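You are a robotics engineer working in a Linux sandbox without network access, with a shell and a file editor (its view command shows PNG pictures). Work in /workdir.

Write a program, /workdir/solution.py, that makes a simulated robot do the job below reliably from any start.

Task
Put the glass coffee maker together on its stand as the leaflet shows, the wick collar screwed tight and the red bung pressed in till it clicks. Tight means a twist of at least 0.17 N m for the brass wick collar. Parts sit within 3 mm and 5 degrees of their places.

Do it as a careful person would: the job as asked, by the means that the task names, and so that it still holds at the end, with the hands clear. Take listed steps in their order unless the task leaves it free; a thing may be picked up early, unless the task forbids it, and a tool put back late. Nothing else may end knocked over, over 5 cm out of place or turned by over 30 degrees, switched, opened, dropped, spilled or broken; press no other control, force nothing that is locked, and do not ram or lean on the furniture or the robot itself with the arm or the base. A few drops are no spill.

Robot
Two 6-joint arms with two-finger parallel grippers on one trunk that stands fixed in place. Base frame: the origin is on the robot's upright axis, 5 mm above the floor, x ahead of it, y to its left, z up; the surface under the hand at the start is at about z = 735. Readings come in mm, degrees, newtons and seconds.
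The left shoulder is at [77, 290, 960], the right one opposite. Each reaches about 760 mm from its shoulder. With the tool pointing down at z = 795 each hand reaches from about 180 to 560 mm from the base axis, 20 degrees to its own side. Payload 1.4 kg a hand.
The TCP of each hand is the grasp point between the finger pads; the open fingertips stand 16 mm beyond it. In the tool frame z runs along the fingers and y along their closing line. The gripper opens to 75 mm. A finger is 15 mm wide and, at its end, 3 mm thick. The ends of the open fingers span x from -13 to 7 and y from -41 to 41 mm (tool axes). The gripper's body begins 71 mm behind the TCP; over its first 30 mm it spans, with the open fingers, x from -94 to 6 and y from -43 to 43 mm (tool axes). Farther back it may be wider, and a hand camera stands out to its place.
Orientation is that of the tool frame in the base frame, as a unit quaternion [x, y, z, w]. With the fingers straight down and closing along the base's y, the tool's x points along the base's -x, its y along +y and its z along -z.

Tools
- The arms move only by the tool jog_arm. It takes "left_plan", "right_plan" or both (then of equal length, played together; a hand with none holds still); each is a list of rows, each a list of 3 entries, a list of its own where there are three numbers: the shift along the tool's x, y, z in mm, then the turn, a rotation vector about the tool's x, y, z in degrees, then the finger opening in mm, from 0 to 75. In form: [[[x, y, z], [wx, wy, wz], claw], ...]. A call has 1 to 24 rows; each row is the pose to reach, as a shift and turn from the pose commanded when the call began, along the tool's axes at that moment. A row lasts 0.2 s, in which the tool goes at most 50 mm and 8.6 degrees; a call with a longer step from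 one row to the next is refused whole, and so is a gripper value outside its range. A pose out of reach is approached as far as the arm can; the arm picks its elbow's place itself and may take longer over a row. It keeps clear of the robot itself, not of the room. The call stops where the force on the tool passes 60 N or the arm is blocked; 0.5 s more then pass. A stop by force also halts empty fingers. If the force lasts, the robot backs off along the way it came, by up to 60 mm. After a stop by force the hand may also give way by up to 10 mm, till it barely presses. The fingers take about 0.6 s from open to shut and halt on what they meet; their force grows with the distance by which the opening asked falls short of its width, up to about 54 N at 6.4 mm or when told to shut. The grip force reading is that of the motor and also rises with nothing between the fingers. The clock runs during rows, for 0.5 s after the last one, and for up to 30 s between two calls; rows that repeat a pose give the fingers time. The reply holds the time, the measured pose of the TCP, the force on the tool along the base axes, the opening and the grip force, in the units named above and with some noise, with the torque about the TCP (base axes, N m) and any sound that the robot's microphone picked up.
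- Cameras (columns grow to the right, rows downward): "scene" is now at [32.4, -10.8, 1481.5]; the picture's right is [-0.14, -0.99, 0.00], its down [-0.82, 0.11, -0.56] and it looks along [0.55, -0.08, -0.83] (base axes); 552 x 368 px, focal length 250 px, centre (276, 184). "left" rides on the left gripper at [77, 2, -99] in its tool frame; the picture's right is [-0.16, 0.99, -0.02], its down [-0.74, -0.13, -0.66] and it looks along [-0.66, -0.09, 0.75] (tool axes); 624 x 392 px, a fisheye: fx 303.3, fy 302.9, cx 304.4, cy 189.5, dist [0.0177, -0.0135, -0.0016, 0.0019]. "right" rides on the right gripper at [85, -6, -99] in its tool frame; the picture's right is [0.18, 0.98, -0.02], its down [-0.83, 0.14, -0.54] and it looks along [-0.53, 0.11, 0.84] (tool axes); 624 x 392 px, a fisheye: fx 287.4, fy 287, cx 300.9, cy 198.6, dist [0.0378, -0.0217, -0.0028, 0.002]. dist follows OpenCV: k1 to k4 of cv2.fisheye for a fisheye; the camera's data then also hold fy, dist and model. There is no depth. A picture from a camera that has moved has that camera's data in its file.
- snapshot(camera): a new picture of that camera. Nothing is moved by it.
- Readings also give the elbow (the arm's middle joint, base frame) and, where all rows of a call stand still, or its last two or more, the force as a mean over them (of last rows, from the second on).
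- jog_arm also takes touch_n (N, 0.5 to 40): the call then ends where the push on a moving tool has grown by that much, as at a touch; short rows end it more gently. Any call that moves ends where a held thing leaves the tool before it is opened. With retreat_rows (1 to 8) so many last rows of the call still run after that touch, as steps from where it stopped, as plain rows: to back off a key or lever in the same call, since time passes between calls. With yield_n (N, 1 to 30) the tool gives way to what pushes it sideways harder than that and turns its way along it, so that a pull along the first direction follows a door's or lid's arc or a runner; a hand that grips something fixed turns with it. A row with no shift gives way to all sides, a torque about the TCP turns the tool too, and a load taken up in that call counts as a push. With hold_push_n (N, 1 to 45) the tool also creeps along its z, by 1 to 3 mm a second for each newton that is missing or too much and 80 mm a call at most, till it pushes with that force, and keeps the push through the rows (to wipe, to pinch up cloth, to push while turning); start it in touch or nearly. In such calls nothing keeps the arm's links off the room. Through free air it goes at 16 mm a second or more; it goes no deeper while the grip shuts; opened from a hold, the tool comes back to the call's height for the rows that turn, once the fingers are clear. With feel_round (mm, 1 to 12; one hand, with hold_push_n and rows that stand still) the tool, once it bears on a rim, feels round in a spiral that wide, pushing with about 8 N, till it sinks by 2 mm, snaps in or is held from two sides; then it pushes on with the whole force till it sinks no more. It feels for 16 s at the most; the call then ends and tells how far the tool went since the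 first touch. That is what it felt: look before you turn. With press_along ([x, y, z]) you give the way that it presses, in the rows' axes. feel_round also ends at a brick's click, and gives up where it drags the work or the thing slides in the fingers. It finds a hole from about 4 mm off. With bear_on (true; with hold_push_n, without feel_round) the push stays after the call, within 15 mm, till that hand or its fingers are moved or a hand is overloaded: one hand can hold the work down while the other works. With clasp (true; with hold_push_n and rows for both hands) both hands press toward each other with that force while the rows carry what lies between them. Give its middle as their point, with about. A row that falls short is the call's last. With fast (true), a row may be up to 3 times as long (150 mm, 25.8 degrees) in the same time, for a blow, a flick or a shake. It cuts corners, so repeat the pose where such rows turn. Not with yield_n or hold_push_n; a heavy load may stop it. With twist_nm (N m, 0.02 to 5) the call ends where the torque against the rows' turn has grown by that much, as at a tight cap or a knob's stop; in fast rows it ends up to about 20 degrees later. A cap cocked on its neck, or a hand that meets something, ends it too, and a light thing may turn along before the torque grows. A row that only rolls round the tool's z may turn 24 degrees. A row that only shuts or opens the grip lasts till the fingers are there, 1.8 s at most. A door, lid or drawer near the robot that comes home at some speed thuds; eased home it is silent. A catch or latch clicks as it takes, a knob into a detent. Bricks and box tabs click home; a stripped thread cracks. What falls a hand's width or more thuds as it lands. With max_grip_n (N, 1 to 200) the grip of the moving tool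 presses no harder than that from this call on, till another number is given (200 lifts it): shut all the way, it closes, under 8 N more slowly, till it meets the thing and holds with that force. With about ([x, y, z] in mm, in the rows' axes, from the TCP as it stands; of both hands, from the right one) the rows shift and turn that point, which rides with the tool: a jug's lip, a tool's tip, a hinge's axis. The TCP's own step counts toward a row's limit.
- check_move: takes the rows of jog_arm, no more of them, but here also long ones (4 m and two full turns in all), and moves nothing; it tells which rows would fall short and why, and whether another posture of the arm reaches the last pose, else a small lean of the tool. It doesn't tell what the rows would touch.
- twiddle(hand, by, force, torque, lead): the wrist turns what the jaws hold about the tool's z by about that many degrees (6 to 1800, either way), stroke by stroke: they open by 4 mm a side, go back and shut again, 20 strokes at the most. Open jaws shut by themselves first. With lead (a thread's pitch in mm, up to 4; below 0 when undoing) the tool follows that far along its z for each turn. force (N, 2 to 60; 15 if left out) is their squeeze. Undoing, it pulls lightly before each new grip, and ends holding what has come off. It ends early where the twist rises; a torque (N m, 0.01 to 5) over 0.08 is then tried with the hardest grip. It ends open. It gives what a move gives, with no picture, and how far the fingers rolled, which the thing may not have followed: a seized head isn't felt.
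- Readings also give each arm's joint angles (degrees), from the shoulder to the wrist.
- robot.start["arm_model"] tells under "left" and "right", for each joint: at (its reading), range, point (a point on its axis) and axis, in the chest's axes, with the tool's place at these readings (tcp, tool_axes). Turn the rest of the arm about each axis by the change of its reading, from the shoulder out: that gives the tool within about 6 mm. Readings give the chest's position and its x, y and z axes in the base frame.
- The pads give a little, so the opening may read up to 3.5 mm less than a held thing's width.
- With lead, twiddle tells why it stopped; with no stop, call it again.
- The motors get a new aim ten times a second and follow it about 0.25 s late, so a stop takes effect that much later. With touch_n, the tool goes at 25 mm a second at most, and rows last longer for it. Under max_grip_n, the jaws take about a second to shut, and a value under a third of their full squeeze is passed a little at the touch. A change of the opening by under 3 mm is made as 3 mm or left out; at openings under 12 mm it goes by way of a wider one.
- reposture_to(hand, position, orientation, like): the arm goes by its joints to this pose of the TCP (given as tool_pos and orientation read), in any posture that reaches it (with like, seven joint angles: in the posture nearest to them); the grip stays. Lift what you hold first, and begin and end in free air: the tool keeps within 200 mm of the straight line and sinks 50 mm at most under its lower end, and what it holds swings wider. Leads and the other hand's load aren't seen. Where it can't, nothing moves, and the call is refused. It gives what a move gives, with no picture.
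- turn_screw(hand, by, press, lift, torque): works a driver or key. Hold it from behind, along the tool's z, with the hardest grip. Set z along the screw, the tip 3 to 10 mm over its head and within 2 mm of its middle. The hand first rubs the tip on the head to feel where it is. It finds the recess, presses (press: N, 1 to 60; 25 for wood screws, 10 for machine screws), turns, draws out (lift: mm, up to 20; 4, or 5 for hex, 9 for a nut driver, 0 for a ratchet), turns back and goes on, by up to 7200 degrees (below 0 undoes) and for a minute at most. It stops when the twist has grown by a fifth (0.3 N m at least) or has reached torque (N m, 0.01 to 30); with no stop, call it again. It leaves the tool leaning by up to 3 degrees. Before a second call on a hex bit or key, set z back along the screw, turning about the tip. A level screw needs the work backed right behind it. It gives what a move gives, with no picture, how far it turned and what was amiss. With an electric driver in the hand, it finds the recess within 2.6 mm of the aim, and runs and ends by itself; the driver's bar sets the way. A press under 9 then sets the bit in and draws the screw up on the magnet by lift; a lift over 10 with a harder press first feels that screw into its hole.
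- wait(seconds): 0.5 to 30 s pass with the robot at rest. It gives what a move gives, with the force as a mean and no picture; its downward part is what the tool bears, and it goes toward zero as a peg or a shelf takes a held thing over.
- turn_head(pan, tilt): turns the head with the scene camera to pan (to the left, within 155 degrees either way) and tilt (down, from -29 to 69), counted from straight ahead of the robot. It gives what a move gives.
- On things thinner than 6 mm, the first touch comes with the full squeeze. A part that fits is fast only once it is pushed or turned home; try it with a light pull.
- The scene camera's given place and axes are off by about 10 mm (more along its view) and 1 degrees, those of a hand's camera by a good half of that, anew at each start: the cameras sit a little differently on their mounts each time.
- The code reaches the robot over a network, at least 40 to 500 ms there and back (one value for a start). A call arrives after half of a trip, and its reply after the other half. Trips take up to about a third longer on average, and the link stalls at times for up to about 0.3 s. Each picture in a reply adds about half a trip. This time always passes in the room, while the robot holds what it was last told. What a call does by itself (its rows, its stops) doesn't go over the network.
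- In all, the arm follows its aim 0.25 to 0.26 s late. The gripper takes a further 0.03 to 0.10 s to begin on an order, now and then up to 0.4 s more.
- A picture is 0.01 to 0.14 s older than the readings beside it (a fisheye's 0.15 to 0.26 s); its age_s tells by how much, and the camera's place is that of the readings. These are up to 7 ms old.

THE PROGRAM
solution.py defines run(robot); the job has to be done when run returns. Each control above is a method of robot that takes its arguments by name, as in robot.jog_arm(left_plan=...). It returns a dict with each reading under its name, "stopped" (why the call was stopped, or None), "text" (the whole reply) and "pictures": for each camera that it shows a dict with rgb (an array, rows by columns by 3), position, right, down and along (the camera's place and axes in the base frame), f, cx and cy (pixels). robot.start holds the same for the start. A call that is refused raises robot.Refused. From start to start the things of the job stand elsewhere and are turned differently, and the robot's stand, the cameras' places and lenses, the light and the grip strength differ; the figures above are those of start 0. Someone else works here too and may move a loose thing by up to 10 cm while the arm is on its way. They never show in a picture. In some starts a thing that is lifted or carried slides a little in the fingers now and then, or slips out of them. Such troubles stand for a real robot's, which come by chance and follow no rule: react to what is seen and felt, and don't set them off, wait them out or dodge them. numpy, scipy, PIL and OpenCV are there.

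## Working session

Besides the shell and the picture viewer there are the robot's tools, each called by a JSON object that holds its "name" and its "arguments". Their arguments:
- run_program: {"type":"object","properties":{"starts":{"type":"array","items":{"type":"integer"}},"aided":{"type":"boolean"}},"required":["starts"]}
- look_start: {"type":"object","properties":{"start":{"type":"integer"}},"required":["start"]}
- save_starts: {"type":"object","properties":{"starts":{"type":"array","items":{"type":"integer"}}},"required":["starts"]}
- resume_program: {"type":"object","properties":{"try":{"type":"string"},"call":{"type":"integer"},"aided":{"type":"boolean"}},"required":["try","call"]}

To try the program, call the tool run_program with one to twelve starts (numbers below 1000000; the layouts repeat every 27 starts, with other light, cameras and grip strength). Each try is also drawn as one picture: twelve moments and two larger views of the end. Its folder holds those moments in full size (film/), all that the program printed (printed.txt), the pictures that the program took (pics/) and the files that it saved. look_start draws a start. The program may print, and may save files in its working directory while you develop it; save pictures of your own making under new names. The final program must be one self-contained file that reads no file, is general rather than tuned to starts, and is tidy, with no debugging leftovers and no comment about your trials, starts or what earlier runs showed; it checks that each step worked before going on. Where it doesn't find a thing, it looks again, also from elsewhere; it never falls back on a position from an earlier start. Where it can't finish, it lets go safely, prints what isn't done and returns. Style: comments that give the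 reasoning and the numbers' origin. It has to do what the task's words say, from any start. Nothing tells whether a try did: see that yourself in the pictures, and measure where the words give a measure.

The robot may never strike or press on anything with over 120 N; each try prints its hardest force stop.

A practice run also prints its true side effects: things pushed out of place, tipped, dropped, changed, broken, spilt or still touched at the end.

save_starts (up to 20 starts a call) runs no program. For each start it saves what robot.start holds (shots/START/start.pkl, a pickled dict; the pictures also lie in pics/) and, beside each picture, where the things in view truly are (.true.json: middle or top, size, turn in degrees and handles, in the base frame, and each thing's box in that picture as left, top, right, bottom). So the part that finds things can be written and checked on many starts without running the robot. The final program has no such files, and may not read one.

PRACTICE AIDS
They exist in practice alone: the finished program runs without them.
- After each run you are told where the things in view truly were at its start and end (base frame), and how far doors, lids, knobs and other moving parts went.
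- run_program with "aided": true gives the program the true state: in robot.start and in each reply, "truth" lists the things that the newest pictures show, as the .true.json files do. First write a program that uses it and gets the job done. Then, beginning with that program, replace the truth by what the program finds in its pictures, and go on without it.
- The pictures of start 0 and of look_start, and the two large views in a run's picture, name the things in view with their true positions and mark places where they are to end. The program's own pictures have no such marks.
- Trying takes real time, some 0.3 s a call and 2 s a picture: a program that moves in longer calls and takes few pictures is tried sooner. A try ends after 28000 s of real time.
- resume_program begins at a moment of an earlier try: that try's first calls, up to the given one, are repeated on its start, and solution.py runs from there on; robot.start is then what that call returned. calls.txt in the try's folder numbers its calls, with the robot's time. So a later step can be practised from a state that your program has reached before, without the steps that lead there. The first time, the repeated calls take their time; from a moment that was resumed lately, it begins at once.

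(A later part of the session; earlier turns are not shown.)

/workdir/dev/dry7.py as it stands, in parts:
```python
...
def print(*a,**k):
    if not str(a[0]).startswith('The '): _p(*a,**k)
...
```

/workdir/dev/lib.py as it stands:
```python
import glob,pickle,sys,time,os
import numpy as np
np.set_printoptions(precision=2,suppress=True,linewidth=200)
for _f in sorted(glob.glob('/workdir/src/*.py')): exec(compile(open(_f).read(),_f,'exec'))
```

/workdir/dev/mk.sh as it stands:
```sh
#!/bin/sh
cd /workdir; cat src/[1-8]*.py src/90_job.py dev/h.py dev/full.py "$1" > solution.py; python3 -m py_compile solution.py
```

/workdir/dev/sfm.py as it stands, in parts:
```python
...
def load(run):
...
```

{"name": "resume_program", "arguments": {"try": "069_start67", "call": 348, "aided": true}}

```text
start 67: the program ran to its end; ended at 1465 s after 447 calls; force stops 0; side effects: none; picture: runs/072_start67/film.png
truly, at the start (base frame, mm): coffee maker stand middle [466.0, 102.0, 783.0], turned -97.0 degrees; copper spirit burner middle [316.0, 161.0, 757.0], turned -72.0 degrees; glass globe middle [488.0, 371.0, 800.0], turned -108.0 degrees; glass funnel middle [558.0, -239.0, 849.0], turned -83.0 degrees; blue filter rod middle [547.0, -150.0, 804.0], turned -83.0 degrees; black funnel lid middle [449.0, -227.0, 755.0], turned -101.0 degrees; brass wick collar middle [359.0, 314.0, 749.0], turned -41.0 degrees; red rubber bung middle [501.0, 243.0, 751.0], turned -55.0 degrees
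truly, at the end (base frame, mm): coffee maker stand middle [392.0, 128.0, 783.0], turned -97.0 degrees; copper spirit burner middle [405.0, 128.0, 771.0], turned -142.0 degrees; glass globe middle [404.0, 128.0, 876.0], turned -144.0 degrees; glass funnel middle [403.0, 127.0, 947.0], turned -51.0 degrees; blue filter rod middle [403.0, 127.0, 987.0], turned -51.0 degrees; black funnel lid middle [403.0, 127.0, 1054.0], turned -60.0 degrees; brass wick collar middle [405.0, 128.0, 793.0], turned -112.0 degrees; red rubber bung middle [404.0, 128.0, 938.0], turned -73.0 degrees
The bung has clicked.
```

```bash
cd /workdir && cp dev/final_070.py solution.py && grep -v "^     fit\|^     lift\|^     p " runs/072_start67/dbg.txt | head -70 | cut -c1-220; grep -c TROUBLE runs/072_start67/dbg.txt
```

```text
3 698s >tour
   LAG left [-1.9  0.3  6. ] False []
== mark step1 call 71
   time 780.3
{'stand': [403.9, 123.5, 731.3], 'lid': [446.7, -230.8, 730.9], 'funnel': [557.6, -243.8, 746.0], 'bung': [501.1, 239.5, 730.9], 'lamp': [357.7, -20.7, 731.0], 'globe': [489.3, 368.0, 730.9], 'rod': [545.7, -154.7, 748.1
71 780s >slide_lamp
71 780s >place_lamp
71 780s >fetch lamp [352.3 130.2 751.3]
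71 780s >pick lamp Plan(score=14.754998001598402, hand='left', pitch=33)
73 817s >review left [354.7 -17.5 777.7]
77 819s >close_on left lamp -47.129263559622586
   closed True 28.7 | true [358.0, -18.0] foot 738.0 tilt 0 rel 30.0 | true [358.0, -18.0] foot 768.0 tilt 0
90 835s >measure_grip left
   grip None [359.5 -25.5 765.6] lean 0.9 | true [359.0, -21.0] foot 773.0 tilt 0
92 836s >bring left [352.3 130.2 751.3]
93 843s >measure_grip left
   grip None [323.5 135.7 800.8] lean 0.5 | true [322.0, 139.0] foot 808.0 tilt 0
95 844s >review left [352.3 130.2 745.3]
101 848s >set_down left [352.8 130.3 751.6] -15.15814579225275
103 853s >release left
109 876s >review right [295.3 137.7 745.6]
125 901s >is_home lamp right
   home True | true [405.0, 128.0] foot 752.0 tilt 0
== mark step2 call 127
   time 902.3
== mark step3 call 129
   time 910.2
129 910s >assemble globe
129 910s >fetch globe [402.8 123.8 807. ]
129 910s >pick globe Plan(score=34.0, hand='left', pitch=50)
131 916s >review left [487.7 367.8 839.2]
131 916s >close_on left globe 9.00779308606578
   closed True 42.6 | true [488.0, 371.0] foot 738.0 tilt 0
144 933s >measure_grip left
   grip None [488.9 367.7 765.3] lean 0.3 | true [488.0, 371.0] foot 772.0 tilt 0
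146 934s >insert left Seat(host='stand', height=75.5, entry=8.5, mouth=12.0, push=2, lean=0)
146 934s >bring left [402.8 123.8 807. ]
147 940s >measure_grip left
   grip None [361.6 145.2 876.7] lean 0.4 | true [363.0, 147.0] foot 883.0 tilt 0
150 943s >measure_grip left
   grip None [401.1 123.8 837.1] lean 0.1 | true [402.0, 126.0] foot 843.0 tilt 0
152 944s >review left [402.8 123.8 807. ]
156 947s >enter left Seat(host='stand', height=75.5, entry=8.5, mouth=12.0, push=2, lean=0) -27.20612332489356
157 949s >line_up left Seat(host='stand', height=75.5, entry=8.5, mouth=12.0, push=2, lean=0) -27.20612332489356
157 949s >watch right
   ease in globe [-0.4  0.9  0.4] | true [405.0, 127.0] foot 815.0 tilt 0
174 983s >lower left Seat(host='stand', height=75.5, entry=8.5, mouth=12.0, push=2, lean=0) -27.20612332489356
177 986s >release left
180 990s >is_home globe left
182 992s >watch right
   home True | true [404.0, 127.0] foot 814.0 tilt 0
== mark step4 call 188
   time 1004.3
188 1004s >assemble bung
188 1004s >fetch bung [402.8 123.8 917.5]
190 1014s >pick bung Plan(score=34.0, hand='left', pitch=36)
192 1019s >review left [496.5 240.2 760.8]
192 1019s >close_on left bung -7.8053264795031
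   closed True 41.4 | true [501.0, 243.0] foot 738.0 tilt 0
204 1035s >measure_grip left
   grip None [501.7 238.9 765.3] lean 0.9 | true [500.0, 243.0] foot 773.0 tilt 0
206 1036s >insert left Seat(host='globe', height=110.5, entry=14.5, mouth=92.0, push=7, lean=0)
206 1036s >bring left [402.8 123.8 917.5]
207 1042s >measure_grip left
   grip None [370.3 141.6 999.1] lean 0.0 | true [370.0, 145.0] foot 1006.0 tilt 0
210 1045s >measure_grip left
   grip None [404.5 124.9 954.5] lean 0.3 | true [404.0, 128.0] foot 961.0 tilt 1
212 1046s >review left [402.8 123.8 917.5]
212 1046s >enter left Seat(host='globe', height=110.5, entry=14.5, mouth=92.0, push=7, lean=0) -27.20612332489356
213 1048s >line_up left Seat(host='globe', height=110.5, entry=14.5, mouth=92.0, push=7, lean=0) -27.20612332489356
0
```

View /workdir/runs/072_start67/film.png

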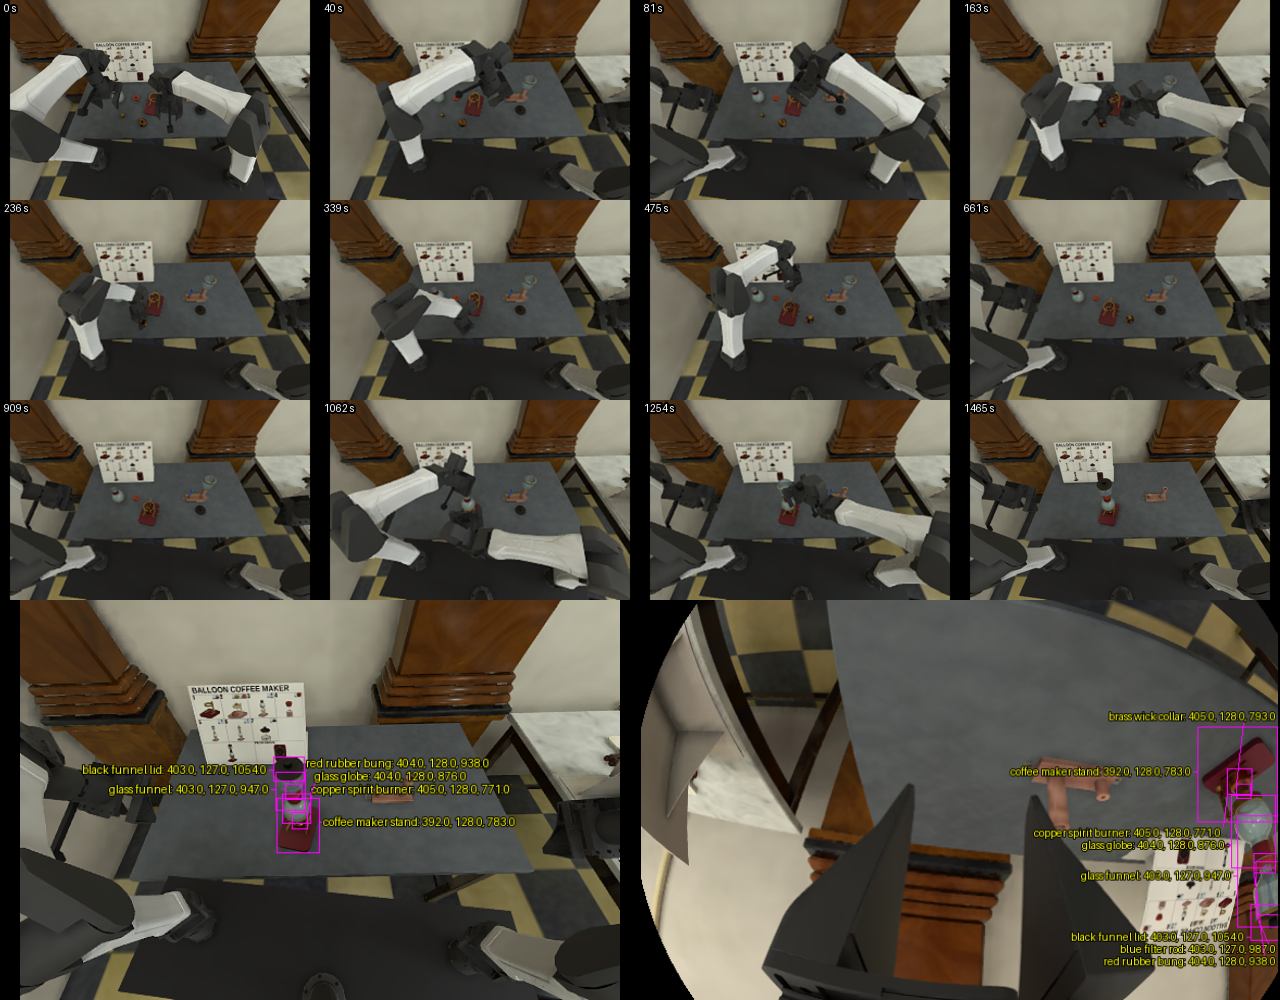

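```bash
cd /workdir && cat src/*.py | cmp - solution.py && echo same
```

```text
same
```

{"name": "run_program", "arguments": {"starts": [24,25,26,74,75,76,77,97,98,99]}}

```text
start 24: the program ran to its end; ended at 1463 s after 717 calls; force stops 0; side effects: none; picture: runs/073_start24/film.png
truly, at the start (base frame, mm): coffee maker stand middle [483.0, -68.0, 792.0], turned -104.0 degrees; copper spirit burner middle [383.0, -258.0, 766.0], turned -105.0 degrees; glass globe middle [537.0, 284.0, 809.0], turned -102.0 degrees; glass funnel middle [558.0, -321.0, 858.0], turned -88.0 degrees; blue filter rod middle [555.0, -231.0, 813.0], turned -88.0 degrees; black funnel lid middle [415.0, 137.0, 764.0], turned -118.0 degrees; brass wick collar middle [309.0, 162.0, 758.0], turned -91.0 degrees; red rubber bung middle [627.0, 78.0, 760.0], turned -38.0 degrees
truly, at the end (base frame, mm): coffee maker stand middle [483.0, -68.0, 792.0], turned -104.0 degrees; copper spirit burner middle [495.0, -71.0, 780.0], turned -162.0 degrees; glass globe middle [494.0, -71.0, 885.0], turned -141.0 degrees; glass funnel middle [494.0, -71.0, 956.0], turned -47.0 degrees; blue filter rod middle [494.0, -71.0, 995.0], turned -77.0 degrees; black funnel lid middle [494.0, -71.0, 1062.0], turned -142.0 degrees; brass wick collar middle [495.0, -71.0, 802.0], turned -179.0 degrees; red rubber bung middle [494.0, -71.0, 946.0], turned -56.0 degrees
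The wick collar holds a twist of 0.36 N m.
The bung has clicked.
Putting the funnel through the bung: the funnel does not sit right
The coffee maker is put together.

start 25: the program ran to its end; ended at 1173 s after 678 calls; force stops 0; side effects: none; picture: runs/073_start25/film.png
truly, at the start (base frame, mm): coffee maker stand middle [513.0, -75.0, 781.0], turned -103.0 degrees; copper spirit burner middle [403.0, 53.0, 755.0], turned -76.0 degrees; glass globe middle [536.0, 228.0, 798.0], turned -58.0 degrees; glass funnel middle [523.0, -360.0, 847.0], turned -96.0 degrees; blue filter rod middle [532.0, -271.0, 802.0], turned -96.0 degrees; black funnel lid middle [428.0, -230.0, 753.0], turned -61.0 degrees; brass wick collar middle [524.0, 35.0, 747.0], turned -105.0 degrees; red rubber bung middle [414.0, 255.0, 749.0], turned -82.0 degrees
truly, at the end (base frame, mm): coffee maker stand middle [513.0, -75.0, 781.0], turned -103.0 degrees; copper spirit burner middle [524.0, -79.0, 769.0], turned -162.0 degrees; glass globe middle [525.0, -77.0, 874.0], turned -89.0 degrees; glass funnel middle [525.0, -78.0, 945.0], turned -61.0 degrees; blue filter rod middle [525.0, -78.0, 985.0], turned -84.0 degrees; black funnel lid middle [525.0, -77.0, 1051.0], turned -47.0 degrees; brass wick collar middle [524.0, -79.0, 791.0], turned 150.0 degrees; red rubber bung middle [525.0, -77.0, 935.0], turned -116.0 degrees
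The wick collar holds a twist of 0.40 N m.
The bung has clicked.
The coffee maker is put together.

start 26: the program ran to its end; ended at 1081 s after 591 calls; force stops 0; side effects: none; picture: runs/073_start26/film.png
truly, at the start (base frame, mm): coffee maker stand middle [489.0, 53.0, 784.0], turned -81.0 degrees; copper spirit burner middle [327.0, 121.0, 758.0], turned -65.0 degrees; glass globe middle [536.0, 342.0, 801.0], turned -94.0 degrees; glass funnel middle [537.0, -296.0, 850.0], turned -89.0 degrees; blue filter rod middle [535.0, -206.0, 805.0], turned -89.0 degrees; black funnel lid middle [424.0, -160.0, 756.0], turned -123.0 degrees; brass wick collar middle [436.0, 147.0, 750.0], turned -80.0 degrees; red rubber bung middle [402.0, 240.0, 752.0], turned -89.0 degrees
truly, at the end (base frame, mm): coffee maker stand middle [489.0, 53.0, 784.0], turned -81.0 degrees; copper spirit burner middle [501.0, 56.0, 772.0], turned 157.0 degrees; glass globe middle [501.0, 55.0, 877.0], turned -129.0 degrees; glass funnel middle [500.0, 55.0, 948.0], turned -50.0 degrees; blue filter rod middle [500.0, 55.0, 988.0], turned -49.0 degrees; black funnel lid middle [500.0, 55.0, 1055.0], turned -100.0 degrees; brass wick collar middle [501.0, 56.0, 794.0], turned 41.0 degrees; red rubber bung middle [501.0, 55.0, 939.0], turned -108.0 degrees
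The wick collar holds a twist of 0.35 N m.
The bung has clicked.
The coffee maker is put together.

start 74: the program ran to its end; ended at 1249 s after 697 calls; force stops 0; side effects: none; picture: runs/073_start74/film.png
truly, at the start (base frame, mm): coffee maker stand middle [473.0, -106.0, 783.0], turned -56.0 degrees; copper spirit burner middle [372.0, 187.0, 757.0], turned -116.0 degrees; glass globe middle [514.0, 183.0, 801.0], turned -66.0 degrees; glass funnel middle [514.0, -373.0, 849.0], turned -95.0 degrees; blue filter rod middle [522.0, -283.0, 804.0], turned -95.0 degrees; black funnel lid middle [375.0, -263.0, 756.0], turned -94.0 degrees; brass wick collar middle [590.0, -19.0, 749.0], turned -103.0 degrees; red rubber bung middle [397.0, 104.0, 752.0], turned -106.0 degrees
truly, at the end (base frame, mm): coffee maker stand middle [473.0, -106.0, 783.0], turned -56.0 degrees; copper spirit burner middle [483.0, -98.0, 771.0], turned 122.0 degrees; glass globe middle [484.0, -99.0, 877.0], turned -96.0 degrees; glass funnel middle [483.0, -100.0, 948.0], turned -57.0 degrees; blue filter rod middle [483.0, -100.0, 987.0], turned -59.0 degrees; black funnel lid middle [484.0, -99.0, 1054.0], turned -121.0 degrees; brass wick collar middle [483.0, -98.0, 794.0], turned 162.0 degrees; red rubber bung middle [484.0, -99.0, 938.0], turned -134.0 degrees
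The wick collar holds a twist of 0.50 N m.
The bung has clicked.
Putting the lid on: cannot see the lid over the funnel
The coffee maker is put together.

start 75: the program ran to its end; ended at 1107 s after 609 calls; force stops 0; side effects: none; picture: runs/073_start75/film.png
truly, at the start (base frame, mm): coffee maker stand middle [481.0, -75.0, 789.0], turned -100.0 degrees; copper spirit burner middle [358.0, 67.0, 763.0], turned -77.0 degrees; glass globe middle [537.0, 182.0, 806.0], turned -104.0 degrees; glass funnel middle [468.0, -300.0, 855.0], turned -94.0 degrees; blue filter rod middle [475.0, -211.0, 810.0], turned -94.0 degrees; black funnel lid middle [281.0, -61.0, 761.0], turned -95.0 degrees; brass wick collar middle [468.0, 94.0, 755.0], turned -78.0 degrees; red rubber bung middle [302.0, 285.0, 757.0], turned -57.0 degrees
truly, at the end (base frame, mm): coffee maker stand middle [481.0, -75.0, 789.0], turned -100.0 degrees; copper spirit burner middle [493.0, -78.0, 777.0], turned -158.0 degrees; glass globe middle [493.0, -77.0, 882.0], turned -131.0 degrees; glass funnel middle [494.0, -78.0, 953.0], turned -70.0 degrees; blue filter rod middle [494.0, -78.0, 992.0], turned -70.0 degrees; black funnel lid middle [495.0, -77.0, 1059.0], turned -129.0 degrees; brass wick collar middle [493.0, -78.0, 799.0], turned -170.0 degrees; red rubber bung middle [493.0, -77.0, 943.0], turned -97.0 degrees
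The wick collar holds a twist of 0.35 N m.
The bung has clicked.
The coffee maker is put together.

start 76: the program ran to its end; ended at 1084 s after 636 calls; force stops 0; side effects: none; picture: runs/073_start76/film.png
truly, at the start (base frame, mm): coffee maker stand middle [492.0, -29.0, 785.0], turned -108.0 degrees; copper spirit burner middle [330.0, 0.0, 759.0], turned -74.0 degrees; glass globe middle [526.0, 290.0, 803.0], turned -110.0 degrees; glass funnel middle [548.0, -317.0, 851.0], turned -91.0 degrees; blue filter rod middle [550.0, -227.0, 806.0], turned -91.0 degrees; black funnel lid middle [412.0, -204.0, 758.0], turned -93.0 degrees; brass wick collar middle [560.0, 118.0, 751.0], turned -99.0 degrees; red rubber bung middle [326.0, 163.0, 754.0], turned -102.0 degrees; leaflet middle [743.0, 290.0, 873.0], turned -101.0 degrees
truly, at the end (base frame, mm): coffee maker stand middle [492.0, -30.0, 785.0], turned -108.0 degrees; copper spirit burner middle [504.0, -34.0, 773.0], turned -106.0 degrees; glass globe middle [504.0, -33.0, 879.0], turned -146.0 degrees; glass funnel middle [504.0, -33.0, 949.0], turned -59.0 degrees; blue filter rod middle [503.0, -33.0, 989.0], turned -73.0 degrees; black funnel lid middle [504.0, -32.0, 1056.0], turned -77.0 degrees; brass wick collar middle [504.0, -34.0, 795.0], turned -159.0 degrees; red rubber bung middle [504.0, -33.0, 940.0], turned -131.0 degrees
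The wick collar holds a twist of 0.36 N m.
The bung has clicked.
The coffee maker is put together.

start 77: the program ran to its end; ended at 623 s after 327 calls; force stops 0; side effects: balloon wick is still touched; picture: runs/073_start77/film.png
truly, at the start (base frame, mm): coffee maker stand middle [479.0, -61.0, 788.0], turned -93.0 degrees; copper spirit burner middle [372.0, 77.0, 762.0], turned -98.0 degrees; glass globe middle [557.0, 194.0, 805.0], turned -68.0 degrees; glass funnel middle [520.0, -370.0, 854.0], turned -96.0 degrees; blue filter rod middle [530.0, -281.0, 809.0], turned -96.0 degrees; black funnel lid middle [362.0, -244.0, 760.0], turned -81.0 degrees; brass wick collar middle [348.0, 195.0, 754.0], turned -122.0 degrees; red rubber bung middle [536.0, 108.0, 756.0], turned -121.0 degrees
truly, at the end (base frame, mm): coffee maker stand middle [479.0, -61.0, 788.0], turned -93.0 degrees; copper spirit burner middle [384.0, 161.0, 802.0], turned 35.0 degrees; glass globe middle [557.0, 194.0, 805.0], turned -68.0 degrees; glass funnel middle [520.0, -370.0, 854.0], turned -96.0 degrees; blue filter rod middle [530.0, -281.0, 809.0], turned -96.0 degrees; black funnel lid middle [362.0, -244.0, 760.0], turned -81.0 degrees; brass wick collar middle [384.0, 161.0, 825.0], turned 11.0 degrees; red rubber bung middle [536.0, 108.0, 756.0], turned -121.0 degrees; leaflet middle [783.0, 71.0, 875.0], turned -89.0 degrees
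Screwing the wick collar tight: the lamp slipped out of the left hand
Screwing the wick collar tight: the left arm did not get through
Screwing the wick collar tight: the left arm did not get through
Screwing the wick collar tight: the left arm did not get through
Screwing the wick collar tight: the left arm did not get through
Clearing the hands: the left arm did not get through
Clearing the hands: the left arm did not get through
Clearing the hands: the left arm did not get through
Clearing the hands: the left arm did not get through
Clearing the hands: the left arm did not get through
Not done: Screwing the wick collar tight; Sliding the burner under the ring; Making way for the glassware; Setting the globe into the ring; Setting the bung into the globe; Pressing the bung in; Putting the funnel through the bung; Putting the filter rod into the funnel; Putting the lid on; Clearing the hands.

start 97: the program ran to its end; ended at 1213 s after 672 calls; force stops 0; side effects: none; picture: runs/073_start97/film.png
truly, at the start (base frame, mm): coffee maker stand middle [467.0, -76.0, 783.0], turned -66.0 degrees; copper spirit burner middle [415.0, 87.0, 757.0], turned -80.0 degrees; glass globe middle [465.0, 203.0, 800.0], turned -73.0 degrees; glass funnel middle [488.0, -367.0, 849.0], turned -96.0 degrees; blue filter rod middle [497.0, -278.0, 804.0], turned -96.0 degrees; black funnel lid middle [310.0, -253.0, 755.0], turned -114.0 degrees; brass wick collar middle [369.0, 229.0, 749.0], turned -80.0 degrees; red rubber bung middle [580.0, 131.0, 751.0], turned -93.0 degrees
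truly, at the end (base frame, mm): coffee maker stand middle [467.0, -76.0, 783.0], turned -66.0 degrees; copper spirit burner middle [478.0, -69.0, 771.0], turned 159.0 degrees; glass globe middle [477.0, -71.0, 876.0], turned -101.0 degrees; glass funnel middle [477.0, -71.0, 947.0], turned -57.0 degrees; blue filter rod middle [476.0, -72.0, 987.0], turned -71.0 degrees; black funnel lid middle [476.0, -71.0, 1053.0], turned -89.0 degrees; brass wick collar middle [478.0, -69.0, 793.0], turned 50.0 degrees; red rubber bung middle [477.0, -71.0, 937.0], turned -117.0 degrees
The wick collar holds a twist of 0.40 N m.
The bung has clicked.
The coffee maker is put together.

start 98: the program ran to its end; ended at 990 s after 582 calls; force stops 0; side effects: none; picture: runs/073_start98/film.png
truly, at the start (base frame, mm): coffee maker stand middle [518.0, -71.0, 781.0], turned -67.0 degrees; copper spirit burner middle [306.0, 77.0, 755.0], turned -93.0 degrees; glass globe middle [516.0, 175.0, 798.0], turned -126.0 degrees; glass funnel middle [525.0, -349.0, 847.0], turned -91.0 degrees; blue filter rod middle [526.0, -259.0, 802.0], turned -91.0 degrees; black funnel lid middle [369.0, -265.0, 753.0], turned -88.0 degrees; brass wick collar middle [448.0, 117.0, 747.0], turned -119.0 degrees; red rubber bung middle [362.0, 172.0, 749.0], turned -48.0 degrees
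truly, at the end (base frame, mm): coffee maker stand middle [518.0, -71.0, 781.0], turned -67.0 degrees; copper spirit burner middle [530.0, -67.0, 769.0], turned 158.0 degrees; glass globe middle [529.0, -66.0, 874.0], turned -148.0 degrees; glass funnel middle [528.0, -66.0, 945.0], turned -53.0 degrees; blue filter rod middle [528.0, -66.0, 985.0], turned -82.0 degrees; black funnel lid middle [528.0, -65.0, 1051.0], turned -97.0 degrees; brass wick collar middle [530.0, -67.0, 791.0], turned -170.0 degrees; red rubber bung middle [529.0, -66.0, 935.0], turned -80.0 degrees
The wick collar holds a twist of 0.46 N m.
The bung has clicked.
The coffee maker is put together.

start 99: the program ran to its end; ended at 1187 s after 619 calls; force stops 0; side effects: none; picture: runs/073_start99/film.png
truly, at the start (base frame, mm): coffee maker stand middle [493.0, 23.0, 791.0], turned -56.0 degrees; copper spirit burner middle [345.0, 143.0, 765.0], turned -70.0 degrees; glass globe middle [468.0, 312.0, 808.0], turned -61.0 degrees; glass funnel middle [510.0, -262.0, 857.0], turned -88.0 degrees; blue filter rod middle [506.0, -172.0, 812.0], turned -88.0 degrees; black funnel lid middle [318.0, -183.0, 763.0], turned -86.0 degrees; brass wick collar middle [530.0, 204.0, 757.0], turned -106.0 degrees; red rubber bung middle [277.0, 291.0, 759.0], turned -99.0 degrees
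truly, at the end (base frame, mm): coffee maker stand middle [493.0, 23.0, 791.0], turned -56.0 degrees; copper spirit burner middle [503.0, 30.0, 779.0], turned -178.0 degrees; glass globe middle [503.0, 30.0, 884.0], turned -94.0 degrees; glass funnel middle [504.0, 30.0, 955.0], turned -55.0 degrees; blue filter rod middle [504.0, 30.0, 995.0], turned -70.0 degrees; black funnel lid middle [503.0, 30.0, 1061.0], turned -55.0 degrees; brass wick collar middle [503.0, 30.0, 801.0], turned -157.0 degrees; red rubber bung middle [503.0, 30.0, 945.0], turned -131.0 degrees
The wick collar holds a twist of 0.37 N m.
The bung has clicked.
The coffee maker is put together.
```

View /workdir/runs/073_start77/film.png

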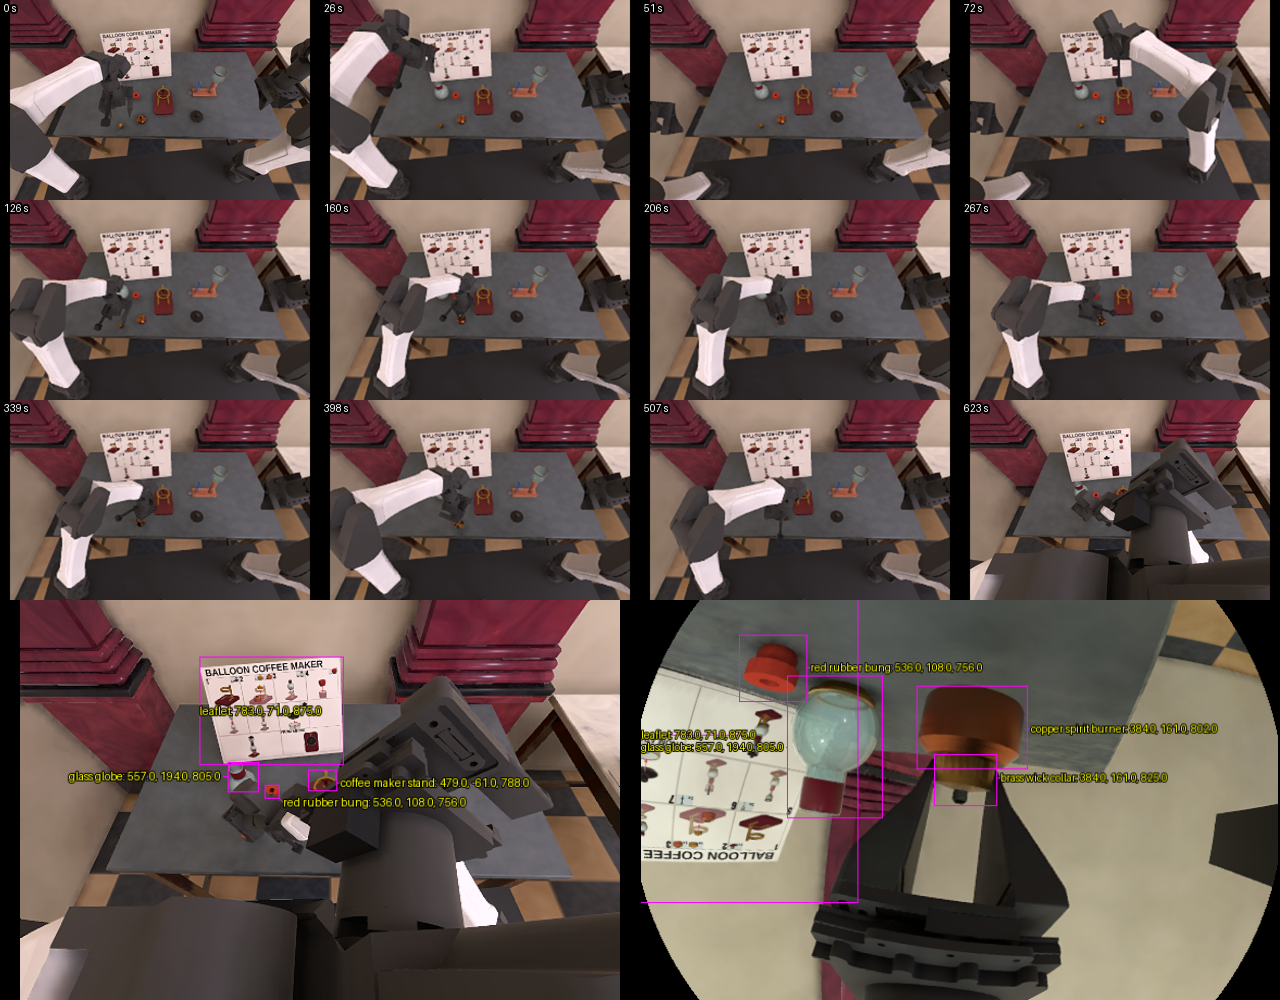

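```bash
cd /workdir; cmp solution.py dev/final_070.py; awk '{printf "%s %s %s | ", $1,$2,substr($4,1,4)}' runs/073_start77/calls.txt | fold -w 220; echo; ls runs/073_start77 runs/073_start77/film; ls runs/073_start77/pics | grep png | tr '\n' ' '; cat dev/vw.py dev/mont.py
```

```text
1 2.0 jog_ | 2 4.0 jog_ | 3 7.0 jog_ | 4 8.8 jog_ | 5 9.9 wait | 6 10.1 snap | 7 12.2 jog_ | 8 13.3 wait | 9 13.5 snap | 10 15.6 jog_ | 11 16.7 wait | 12 16.9 snap | 13 19.2 jog_ | 14 20.3 wait | 15 20.4 snap | 16 22.8 j
og_ | 17 23.9 wait | 18 24.0 snap | 19 26.4 jog_ | 20 27.5 wait | 21 27.6 snap | 22 30.1 jog_ | 23 31.2 wait | 24 31.3 snap | 25 33.5 jog_ | 26 34.6 wait | 27 34.8 snap | 28 38.1 jog_ | 29 39.2 wait | 30 39.4 snap | 31 4
1.9 jog_ | 32 43.0 wait | 33 43.1 snap | 34 45.5 jog_ | 35 46.6 wait | 36 46.7 snap | 37 49.3 jog_ | 38 51.3 jog_ | 39 52.4 wait | 40 52.5 snap | 41 54.7 jog_ | 42 55.8 wait | 43 56.0 snap | 44 58.1 jog_ | 45 59.2 wait |
 46 59.4 snap | 47 61.7 jog_ | 48 62.9 wait | 49 63.0 snap | 50 65.3 jog_ | 51 66.5 wait | 52 66.6 snap | 53 68.9 jog_ | 54 70.0 wait | 55 70.1 snap | 56 72.5 jog_ | 57 73.6 wait | 58 73.7 snap | 59 75.8 jog_ | 60 77.0 w
ait | 61 77.1 snap | 62 80.5 jog_ | 63 81.6 wait | 64 81.8 snap | 65 84.4 jog_ | 66 85.5 wait | 67 85.7 snap | 68 88.0 jog_ | 69 89.1 wait | 70 89.2 snap | 71 91.9 jog_ | 72 125.7 jog_ | 73 127.3 jog_ | 74 128.5 wait | 7
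5 128.6 snap | 76 129.8 wait | 77 129.9 snap | 78 131.9 wait | 79 132.0 snap | 80 134.0 jog_ | 81 135.3 wait | 82 135.4 snap | 83 137.2 jog_ | 84 139.0 jog_ | 85 140.1 jog_ | 86 141.5 jog_ | 87 142.8 jog_ | 88 143.9 wait
 | 89 144.0 snap | 90 148.4 jog_ | 91 149.5 wait | 92 149.6 snap | 93 153.2 jog_ | 94 154.4 wait | 95 154.5 snap | 96 155.8 wait | 97 155.9 snap | 98 157.1 wait | 99 157.2 snap | 100 160.3 jog_ | 101 164.7 jog_ | 102 165
.9 wait | 103 166.0 snap | 104 168.2 jog_ | 105 169.3 wait | 106 169.4 snap | 107 170.6 wait | 108 170.7 snap | 109 173.5 jog_ | 110 174.7 wait | 111 174.8 snap | 112 176.0 wait | 113 176.1 snap | 114 180.2 jog_ | 115 18
5.7 jog_ | 116 186.5 jog_ | 117 187.3 jog_ | 118 188.1 jog_ | 119 189.2 jog_ | 120 190.6 jog_ | 121 192.0 jog_ | 122 196.9 jog_ | 123 198.9 jog_ | 124 200.6 jog_ | 125 206.2 jog_ | 126 208.4 jog_ | 127 209.6 wait | 128 2
09.7 snap | 129 212.1 jog_ | 130 213.7 jog_ | 131 215.3 jog_ | 132 217.0 jog_ | 133 222.6 jog_ | 134 226.4 jog_ | 135 228.4 jog_ | 136 230.1 jog_ | 137 235.6 jog_ | 138 237.8 jog_ | 139 238.9 wait | 140 239.0 snap | 141 
241.4 jog_ | 142 243.0 jog_ | 143 244.7 jog_ | 144 246.3 jog_ | 145 251.8 jog_ | 146 255.6 jog_ | 147 257.6 jog_ | 148 259.3 jog_ | 149 264.7 jog_ | 150 267.0 jog_ | 151 268.1 wait | 152 268.2 snap | 153 270.6 jog_ | 154
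 272.2 jog_ | 155 273.8 jog_ | 156 275.4 jog_ | 157 280.9 jog_ | 158 284.8 jog_ | 159 286.8 jog_ | 160 288.4 jog_ | 161 293.9 jog_ | 162 296.1 jog_ | 163 297.2 wait | 164 297.3 snap | 165 299.7 jog_ | 166 301.3 jog_ | 16
7 303.1 jog_ | 168 304.7 jog_ | 169 310.2 jog_ | 170 314.0 jog_ | 171 316.0 jog_ | 172 317.7 jog_ | 173 323.1 jog_ | 174 325.4 jog_ | 175 326.5 wait | 176 326.6 snap | 177 329.1 jog_ | 178 330.7 jog_ | 179 332.4 jog_ | 1
80 334.0 jog_ | 181 339.5 jog_ | 182 343.3 jog_ | 183 345.4 jog_ | 184 347.0 jog_ | 185 351.1 jog_ | 186 352.2 wait | 187 352.3 snap | 188 354.7 jog_ | 189 356.3 jog_ | 190 358.1 jog_ | 191 363.0 jog_ | 192 364.9 jog_ | 
193 368.7 jog_ | 194 369.8 wait | 195 369.9 snap | 196 374.3 jog_ | 197 375.4 wait | 198 375.5 snap | 199 378.0 jog_ | 200 379.1 wait | 201 379.2 snap | 202 384.6 jog_ | 203 385.7 wait | 204 385.8 snap | 205 388.9 jog_ |
 206 390.0 wait | 207 390.1 snap | 208 393.5 jog_ | 209 394.6 wait | 210 394.7 snap | 211 397.1 jog_ | 212 398.2 wait | 213 398.4 snap | 214 403.9 jog_ | 215 405.0 wait | 216 405.1 snap | 217 409.0 jog_ | 218 410.1 wait 
| 219 410.2 snap | 220 423.9 jog_ | 221 425.0 wait | 222 425.1 snap | 223 426.3 wait | 224 426.5 snap | 225 450.6 jog_ | 226 452.2 jog_ | 227 453.3 wait | 228 453.4 snap | 229 454.6 wait | 230 454.7 snap | 231 456.8 wait
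 | 232 456.9 snap | 233 459.1 jog_ | 234 460.2 wait | 235 460.4 snap | 236 462.4 jog_ | 237 464.0 jog_ | 238 465.0 jog_ | 239 465.9 jog_ | 240 466.7 jog_ | 241 468.1 jog_ | 242 469.4 jog_ | 243 470.6 wait | 244 470.8 sna
p | 245 477.7 jog_ | 246 483.1 jog_ | 247 484.6 jog_ | 248 485.7 wait | 249 485.9 snap | 250 487.3 wait | 251 487.4 snap | 252 488.6 wait | 253 488.8 snap | 254 492.2 jog_ | 255 493.7 jog_ | 256 494.5 jog_ | 257 496.3 jo
g_ | 258 498.5 jog_ | 259 500.4 jog_ | 260 506.9 jog_ | 261 509.1 jog_ | 262 510.2 wait | 263 510.4 snap | 264 516.7 jog_ | 265 517.8 wait | 266 517.9 snap | 267 522.9 jog_ | 268 529.3 jog_ | 269 531.0 jog_ | 270 532.1 w
ait | 271 532.2 snap | 272 533.6 wait | 273 533.7 snap | 274 535.8 wait | 275 535.9 snap | 276 538.2 jog_ | 277 539.3 wait | 278 539.4 snap | 279 541.3 jog_ | 280 543.4 jog_ | 281 545.4 jog_ | 282 547.0 jog_ | 283 548.1 
jog_ | 284 549.1 jog_ | 285 550.1 jog_ | 286 551.1 jog_ | 287 552.7 jog_ | 288 553.8 jog_ | 289 554.9 wait | 290 555.0 snap | 291 561.0 jog_ | 292 562.2 wait | 293 562.3 snap | 294 563.7 wait | 295 563.8 snap | 296 565.0
 wait | 297 565.1 snap | 298 571.4 jog_ | 299 572.5 wait | 300 572.6 snap | 301 584.5 jog_ | 302 590.0 jog_ | 303 595.4 jog_ | 304 597.5 jog_ | 305 599.1 jog_ | 306 600.2 wait | 307 600.3 snap | 308 602.1 jog_ | 309 603.
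2 wait | 310 603.3 snap | 311 605.3 jog_ | 312 606.4 wait | 313 606.5 snap | 314 608.4 jog_ | 315 610.1 jog_ | 316 611.3 wait | 317 611.4 snap | 318 613.3 jog_ | 319 614.5 wait | 320 614.6 snap | 321 616.4 jog_ | 322 617
.5 wait | 323 617.6 snap | 324 619.5 jog_ | 325 620.7 wait | 326 620.8 snap | 327 622.6 jog_ | 
runs/073_start77:
calls.txt
film
film.png
pics
printed.txt
solution.py

runs/073_start77/film:
00_0s.png
01_26s.png
02_51s.png
03_72s.png
04_126s.png
05_160s.png
06_206s.png
07_267s.png
08_339s.png
09_398s.png
10_507s.png
11_623s.png
000_left.png 000_right.png 000_scene.png 007_left.png 011_left.png 014_left.png 018_left.png 021_left.png 025_left.png 028_left.png 032_left.png 036_left.png 039_left.png 043_left.png 048_right.png 051_right.png 055_right.png 058_right.png 062_right.png 065_right.png 069_right.png 072_right.png 076_right.png 080_right.png 083_right.png 090_left.png 092_right.png 094_left.png 098_left.png 106_left.png 110_left.png 113_left.png 115_left.png 117_right.png 122_right.png 126_right.png 128_left.png 131_right.png 133_left.png 151_left.png 165_left.png 179_left.png 192_left.png 206_left.png 218_left.png 227_left.png 230_left.png 234_left.png 237_left.png 240_left.png 243_left.png 247_left.png 250_left.png 253_left.png 257_left.png 259_right.png 264_left.png 266_right.png 268_left.png 271_left.png 280_left.png 286_left.png 288_left.png 290_right.png 301_left.png 304_left.png 309_right.png 312_left.png 314_right.png 317_right.png 329_right.png 333_right.png 335_right.png 337_left.png 340_left.png 348_right.png 351_right.png 354_right.png 358_right.png 361_right.png 364_right.png 367_right.png exec(open('/workdir/dev/lib.py').read())
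def tpose(t): return pose(t['centre'][:2]+[t['foot_top_z'][0]],turn([0,0,t['yaw']+90]))@pose([12.1,0,0]) if 'stand' in t['name'] else pose(t['centre'][:2]+[t['foot_top_z'][0]])
def loads(run):
    st,L,truth=pickle.load(open(f'{run}/survey.pkl','rb'));M={h:ArmModel(st,h) for h in HANDS}
    return st,M,[View(l['name'],l['picture'],M,l['joints'],l['widths']) for l in L],truth
def grid(ims,cols,out='v/a.png'):
    H=max(i.shape[0] for i in ims);W=max(i.shape[1] for i in ims);rows=-(-len(ims)//cols)
    g=np.zeros((rows*H,cols*W,3),np.uint8)
    for k,i in enumerate(ims): g[k//cols*H:k//cols*H+i.shape[0],k%cols*W:k%cols*W+i.shape[1]]=i
    cv2.imwrite(out,g[...,::-1])
def lab(im,t):
    im=np.ascontiguousarray(im);cv2.putText(im,str(t),(4,14),0,0.5,(255,255,0),1);return im
def bright(im,g=0.7): return (255*(im/255.)**g).astype(np.uint8)
def overlay(v,items,half=None,others=(),size=400,dots=True):
    shape,T=items[0];c=v.pixels(apply(T,[0,0,shape.height/2]))
    if half is None: half=1.25*max(shape.radius*1.2,shape.height/2)*300/np.linalg.norm(T[:3,3]-v.T[:3,3])
    sc=size/2/half
    A=np.array([[-sc,0,size/2+sc*c[0]],[0,-sc,size/2+sc*c[1]]]) if v.name!='scene' else np.array([[sc,0,size/2-sc*c[0]],[0,sc,size/2-sc*c[1]]])
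    im=bright(cv2.warpAffine(v.rgb,A,(size,size),flags=cv2.INTER_CUBIC)).copy()
    for k,(shape,T) in enumerate(items if dots else []):
        P,_=visible_edges(v,shape,T,list(others)+[it for j,it in enumerate(items) if j!=k])
        for p in v.pixels(apply(T,P))@A[:,:2].T+A[:,2]: cv2.circle(im,tuple(np.round(p*16).astype(int)),14,(0,255,0) if k==0 else (0,255,255),-1,cv2.LINE_AA,4)
    return im
I4=np.eye(4)
def calibrated(s):
    run=glob.glob(f'runs/01[45]_start{s}')[0];st,M,V,truth=loads(run);E,X=pickle.load(open(f'{run}/cal.pkl','rb'))
    for h in HANDS: M[h].error[:]=E[h]
    for v in V: v.place();v.mask_gripper()
    return st,M,V,truth,X
def offline(s):
    run=glob.glob(f'runs/01[45]_start{s}')[0];st,L,truth=pickle.load(open(f'{run}/survey.pkl','rb'))
    r=Rig(type('R0',(),dict(start=st)),World());V=[View(l['name'],l['picture'],r.models,l['joints'],l['widths']) for l in L]
    return r,Sight(r),V,truth
def align(A,B):
    a,b=A.mean(0),B.mean(0);c=((A-a)[:,0]+1j*(A-a)[:,1]).conj()@((B-b)[:,0]+1j*(B-b)[:,1]);R=turn([0,0,np.degrees(np.angle(c))]);return pose(b-R@a,R)
import sys, cv2, numpy as np
# usage: mont.py out cols scale rot files...
out, cols, sc, rot = sys.argv[1], int(sys.argv[2]), float(sys.argv[3]), int(sys.argv[4])
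ims=[]
for f in sys.argv[5:]:
    im=cv2.imread(f)
    if rot and 'scene' not in f and 'film' not in f: im=im[::-1,::-1].copy()
    im=cv2.resize(im,None,fx=sc,fy=sc,interpolation=cv2.INTER_CUBIC if sc>1 else cv2.INTER_AREA)
    cv2.putText(im,f.split('/')[-1][:-4],(4,14),0,0.5,(0,255,255),1)
    ims.append(im)
H=max(i.shape[0] for i in ims);W=max(i.shape[1] for i in ims)
rows=-(-len(ims)//cols)
g=np.zeros((rows*H,cols*W,3),np.uint8)
for k,i in enumerate(ims): g[k//cols*H:k//cols*H+i.shape[0],k%cols*W:k%cols*W+i.shape[1]]=i
cv2.imwrite(out,g)
```

```bash
cd /workdir && python3 - <<'EOF'
import json,glob,numpy as np
for f in sorted(glob.glob('runs/073_start77/pics/[23]*.json')):
    d=json.load(open(f));print(f.split('/')[-1],np.round(d['position']),np.round(d['along'],2),np.round(d['right'],2))
EOF
cd runs/073_start77; python3 ../../dev/mont.py ../../v/a.png 4 0.55 1 pics/304_left.png pics/309_right.png pics/312_left.png pics/314_right.png pics/317_right.png pics/329_right.png pics/333_right.png pics/335_right.png pics/337_left.png pics/340_left.png pics/348_right.png film/11_623s.png; sed -n 295,327p calls.txt
```

```text
206_left.json [322.   4. 900.] [ 0.25  0.61 -0.75] [-0.89  0.46  0.07]
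218_left.json [289. 133. 894.] [ 0.56 -0.43 -0.71] [0.68 0.73 0.09]
227_left.json [263. 268. 893.] [ 0.45 -0.89 -0.13] [0.89 0.42 0.16]
230_left.json [222. -28. 945.] [ 0.68  0.59 -0.43] [-0.62  0.78  0.1 ]
234_left.json [ 216.    4. 1036.] [ 0.78  0.47 -0.4 ] [-0.47  0.87  0.1 ]
237_left.json [ 411.  190. 1059.] [-0.38 -0.76 -0.53] [ 0.83 -0.53  0.16]
240_left.json [ 240.  190. 1032.] [ 0.67 -0.65 -0.36] [0.72 0.68 0.13]
243_left.json [ 426.  217. 1034.] [-0.42 -0.83 -0.37] [ 0.84 -0.51  0.18]
247_left.json [ 394.  178. 1006.] [-0.37 -0.68 -0.64] [ 0.8  -0.58  0.15]
250_left.json [158. -26. 968.] [ 0.78  0.42 -0.45] [-0.43  0.9   0.1 ]
253_left.json [231. 246. 886.] [ 0.48 -0.87 -0.15] [0.88 0.46 0.15]
257_left.json [ 143.  476. 1083.] [ 0.92 -0.15 -0.35] [0.22 0.96 0.17]
259_right.json [ 150. -484. 1084.] [ 0.87  0.21 -0.45] [-0.3   0.94 -0.14]
264_left.json [201. -10. 860.] [ 0.81  0.55 -0.21] [-0.54  0.83  0.11]
266_right.json [ 150. -484. 1084.] [ 0.87  0.21 -0.45] [-0.3   0.94 -0.14]
268_left.json [201. -10. 860.] [ 0.81  0.55 -0.21] [-0.54  0.83  0.11]
271_left.json [218.   4. 833.] [ 0.8   0.56 -0.21] [-0.55  0.83  0.12]
280_left.json [231.  13. 848.] [ 0.8   0.56 -0.22] [-0.55  0.83  0.12]
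286_left.json [372.  73. 948.] [-0.05 -0.16 -0.99] [ 0.76 -0.64  0.06]
288_left.json [372.  73. 948.] [-0.05 -0.16 -0.99] [ 0.76 -0.64  0.06]
290_right.json [ 150. -484. 1084.] [ 0.87  0.21 -0.45] [-0.3   0.94 -0.14]
301_left.json [262. -22. 944.] [ 0.66  0.61 -0.43] [-0.64  0.76  0.1 ]
304_left.json [248. 245. 890.] [ 0.69 -0.72 -0.12] [0.73 0.67 0.15]
309_right.json [291. -41. 837.] [0.59 0.81 0.01] [-0.8   0.58 -0.17]
312_left.json [ 142.  477. 1085.] [ 0.92 -0.15 -0.35] [0.23 0.96 0.18]
314_right.json [291. -41. 837.] [0.59 0.81 0.01] [-0.8   0.58 -0.17]
317_right.json [311. -19. 814.] [0.58 0.81 0.  ] [-0.8   0.58 -0.17]
329_right.json [324.  -4. 831.] [0.58 0.81 0.01] [-0.8   0.58 -0.16]
333_right.json [317.  54. 839.] [0.51 0.86 0.01] [-0.85  0.51 -0.17]
335_right.json [317.  54. 839.] [0.51 0.86 0.01] [-0.85  0.51 -0.17]
337_left.json [ 142.  477. 1085.] [ 0.92 -0.15 -0.35] [0.23 0.96 0.18]
340_left.json [378. 408. 907.] [ 0.24 -0.96  0.16] [0.94 0.27 0.19]
348_right.json [317.  54. 839.] [0.51 0.86 0.01] [-0.85  0.51 -0.17]
351_right.json [317.  54. 839.] [0.51 0.86 0.01] [-0.85  0.51 -0.17]
354_right.json [317.  54. 839.] [0.51 0.86 0.01] [-0.85  0.51 -0.17]
358_right.json [317.  54. 839.] [0.51 0.86 0.01] [-0.85  0.51 -0.17]
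361_right.json [317.  54. 839.] [0.51 0.86 0.01] [-0.85  0.51 -0.17]
364_right.json [317.  54. 839.] [0.51 0.86 0.01] [-0.85  0.51 -0.17]
367_right.json [317.  54. 839.] [0.51 0.86 0.01] [-0.85  0.51 -0.17]
295 563.8 s snapshot
296 565.0 s wait
297 565.1 s snapshot
298 571.4 s jog_arm
299 572.5 s wait
300 572.6 s snapshot
301 584.5 s jog_arm
302 590.0 s jog_arm
303 595.4 s jog_arm
304 597.5 s jog_arm
305 599.1 s jog_arm
306 600.2 s wait
307 600.3 s snapshot
308 602.1 s jog_arm
309 603.2 s wait
310 603.3 s snapshot
311 605.3 s jog_arm
312 606.4 s wait
313 606.5 s snapshot
314 608.4 s jog_arm
315 610.1 s jog_arm
316 611.3 s wait
317 611.4 s snapshot
318 613.3 s jog_arm
319 614.5 s wait
320 614.6 s snapshot
321 616.4 s jog_arm
322 617.5 s wait
323 617.6 s snapshot
324 619.5 s jog_arm
325 620.7 s wait
326 620.8 s snapshot
327 622.6 s jog_arm
```

View /workdir/v/a.png

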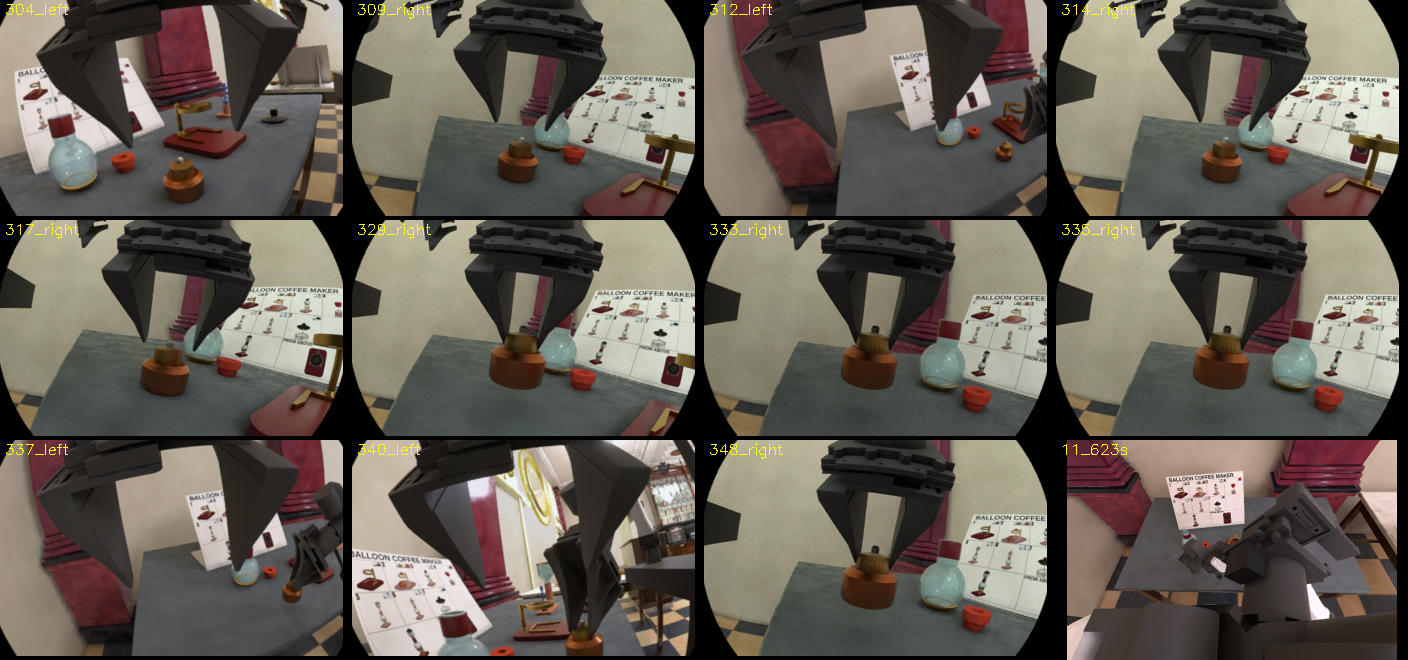

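{"name": "save_starts", "arguments": {"starts": [77]}}

```text
shots/77: start.pkl, pics/000_scene.true.json, pics/000_right.true.json, pics/000_left.true.json
```

```bash
cd /workdir && cat > dev/x25.py <<'EOF'
def run(robot):
    print(robot.start['text'][:1800])
EOF
sh dev/mk.sh dev/x25.py
```

```text
(no output)
```

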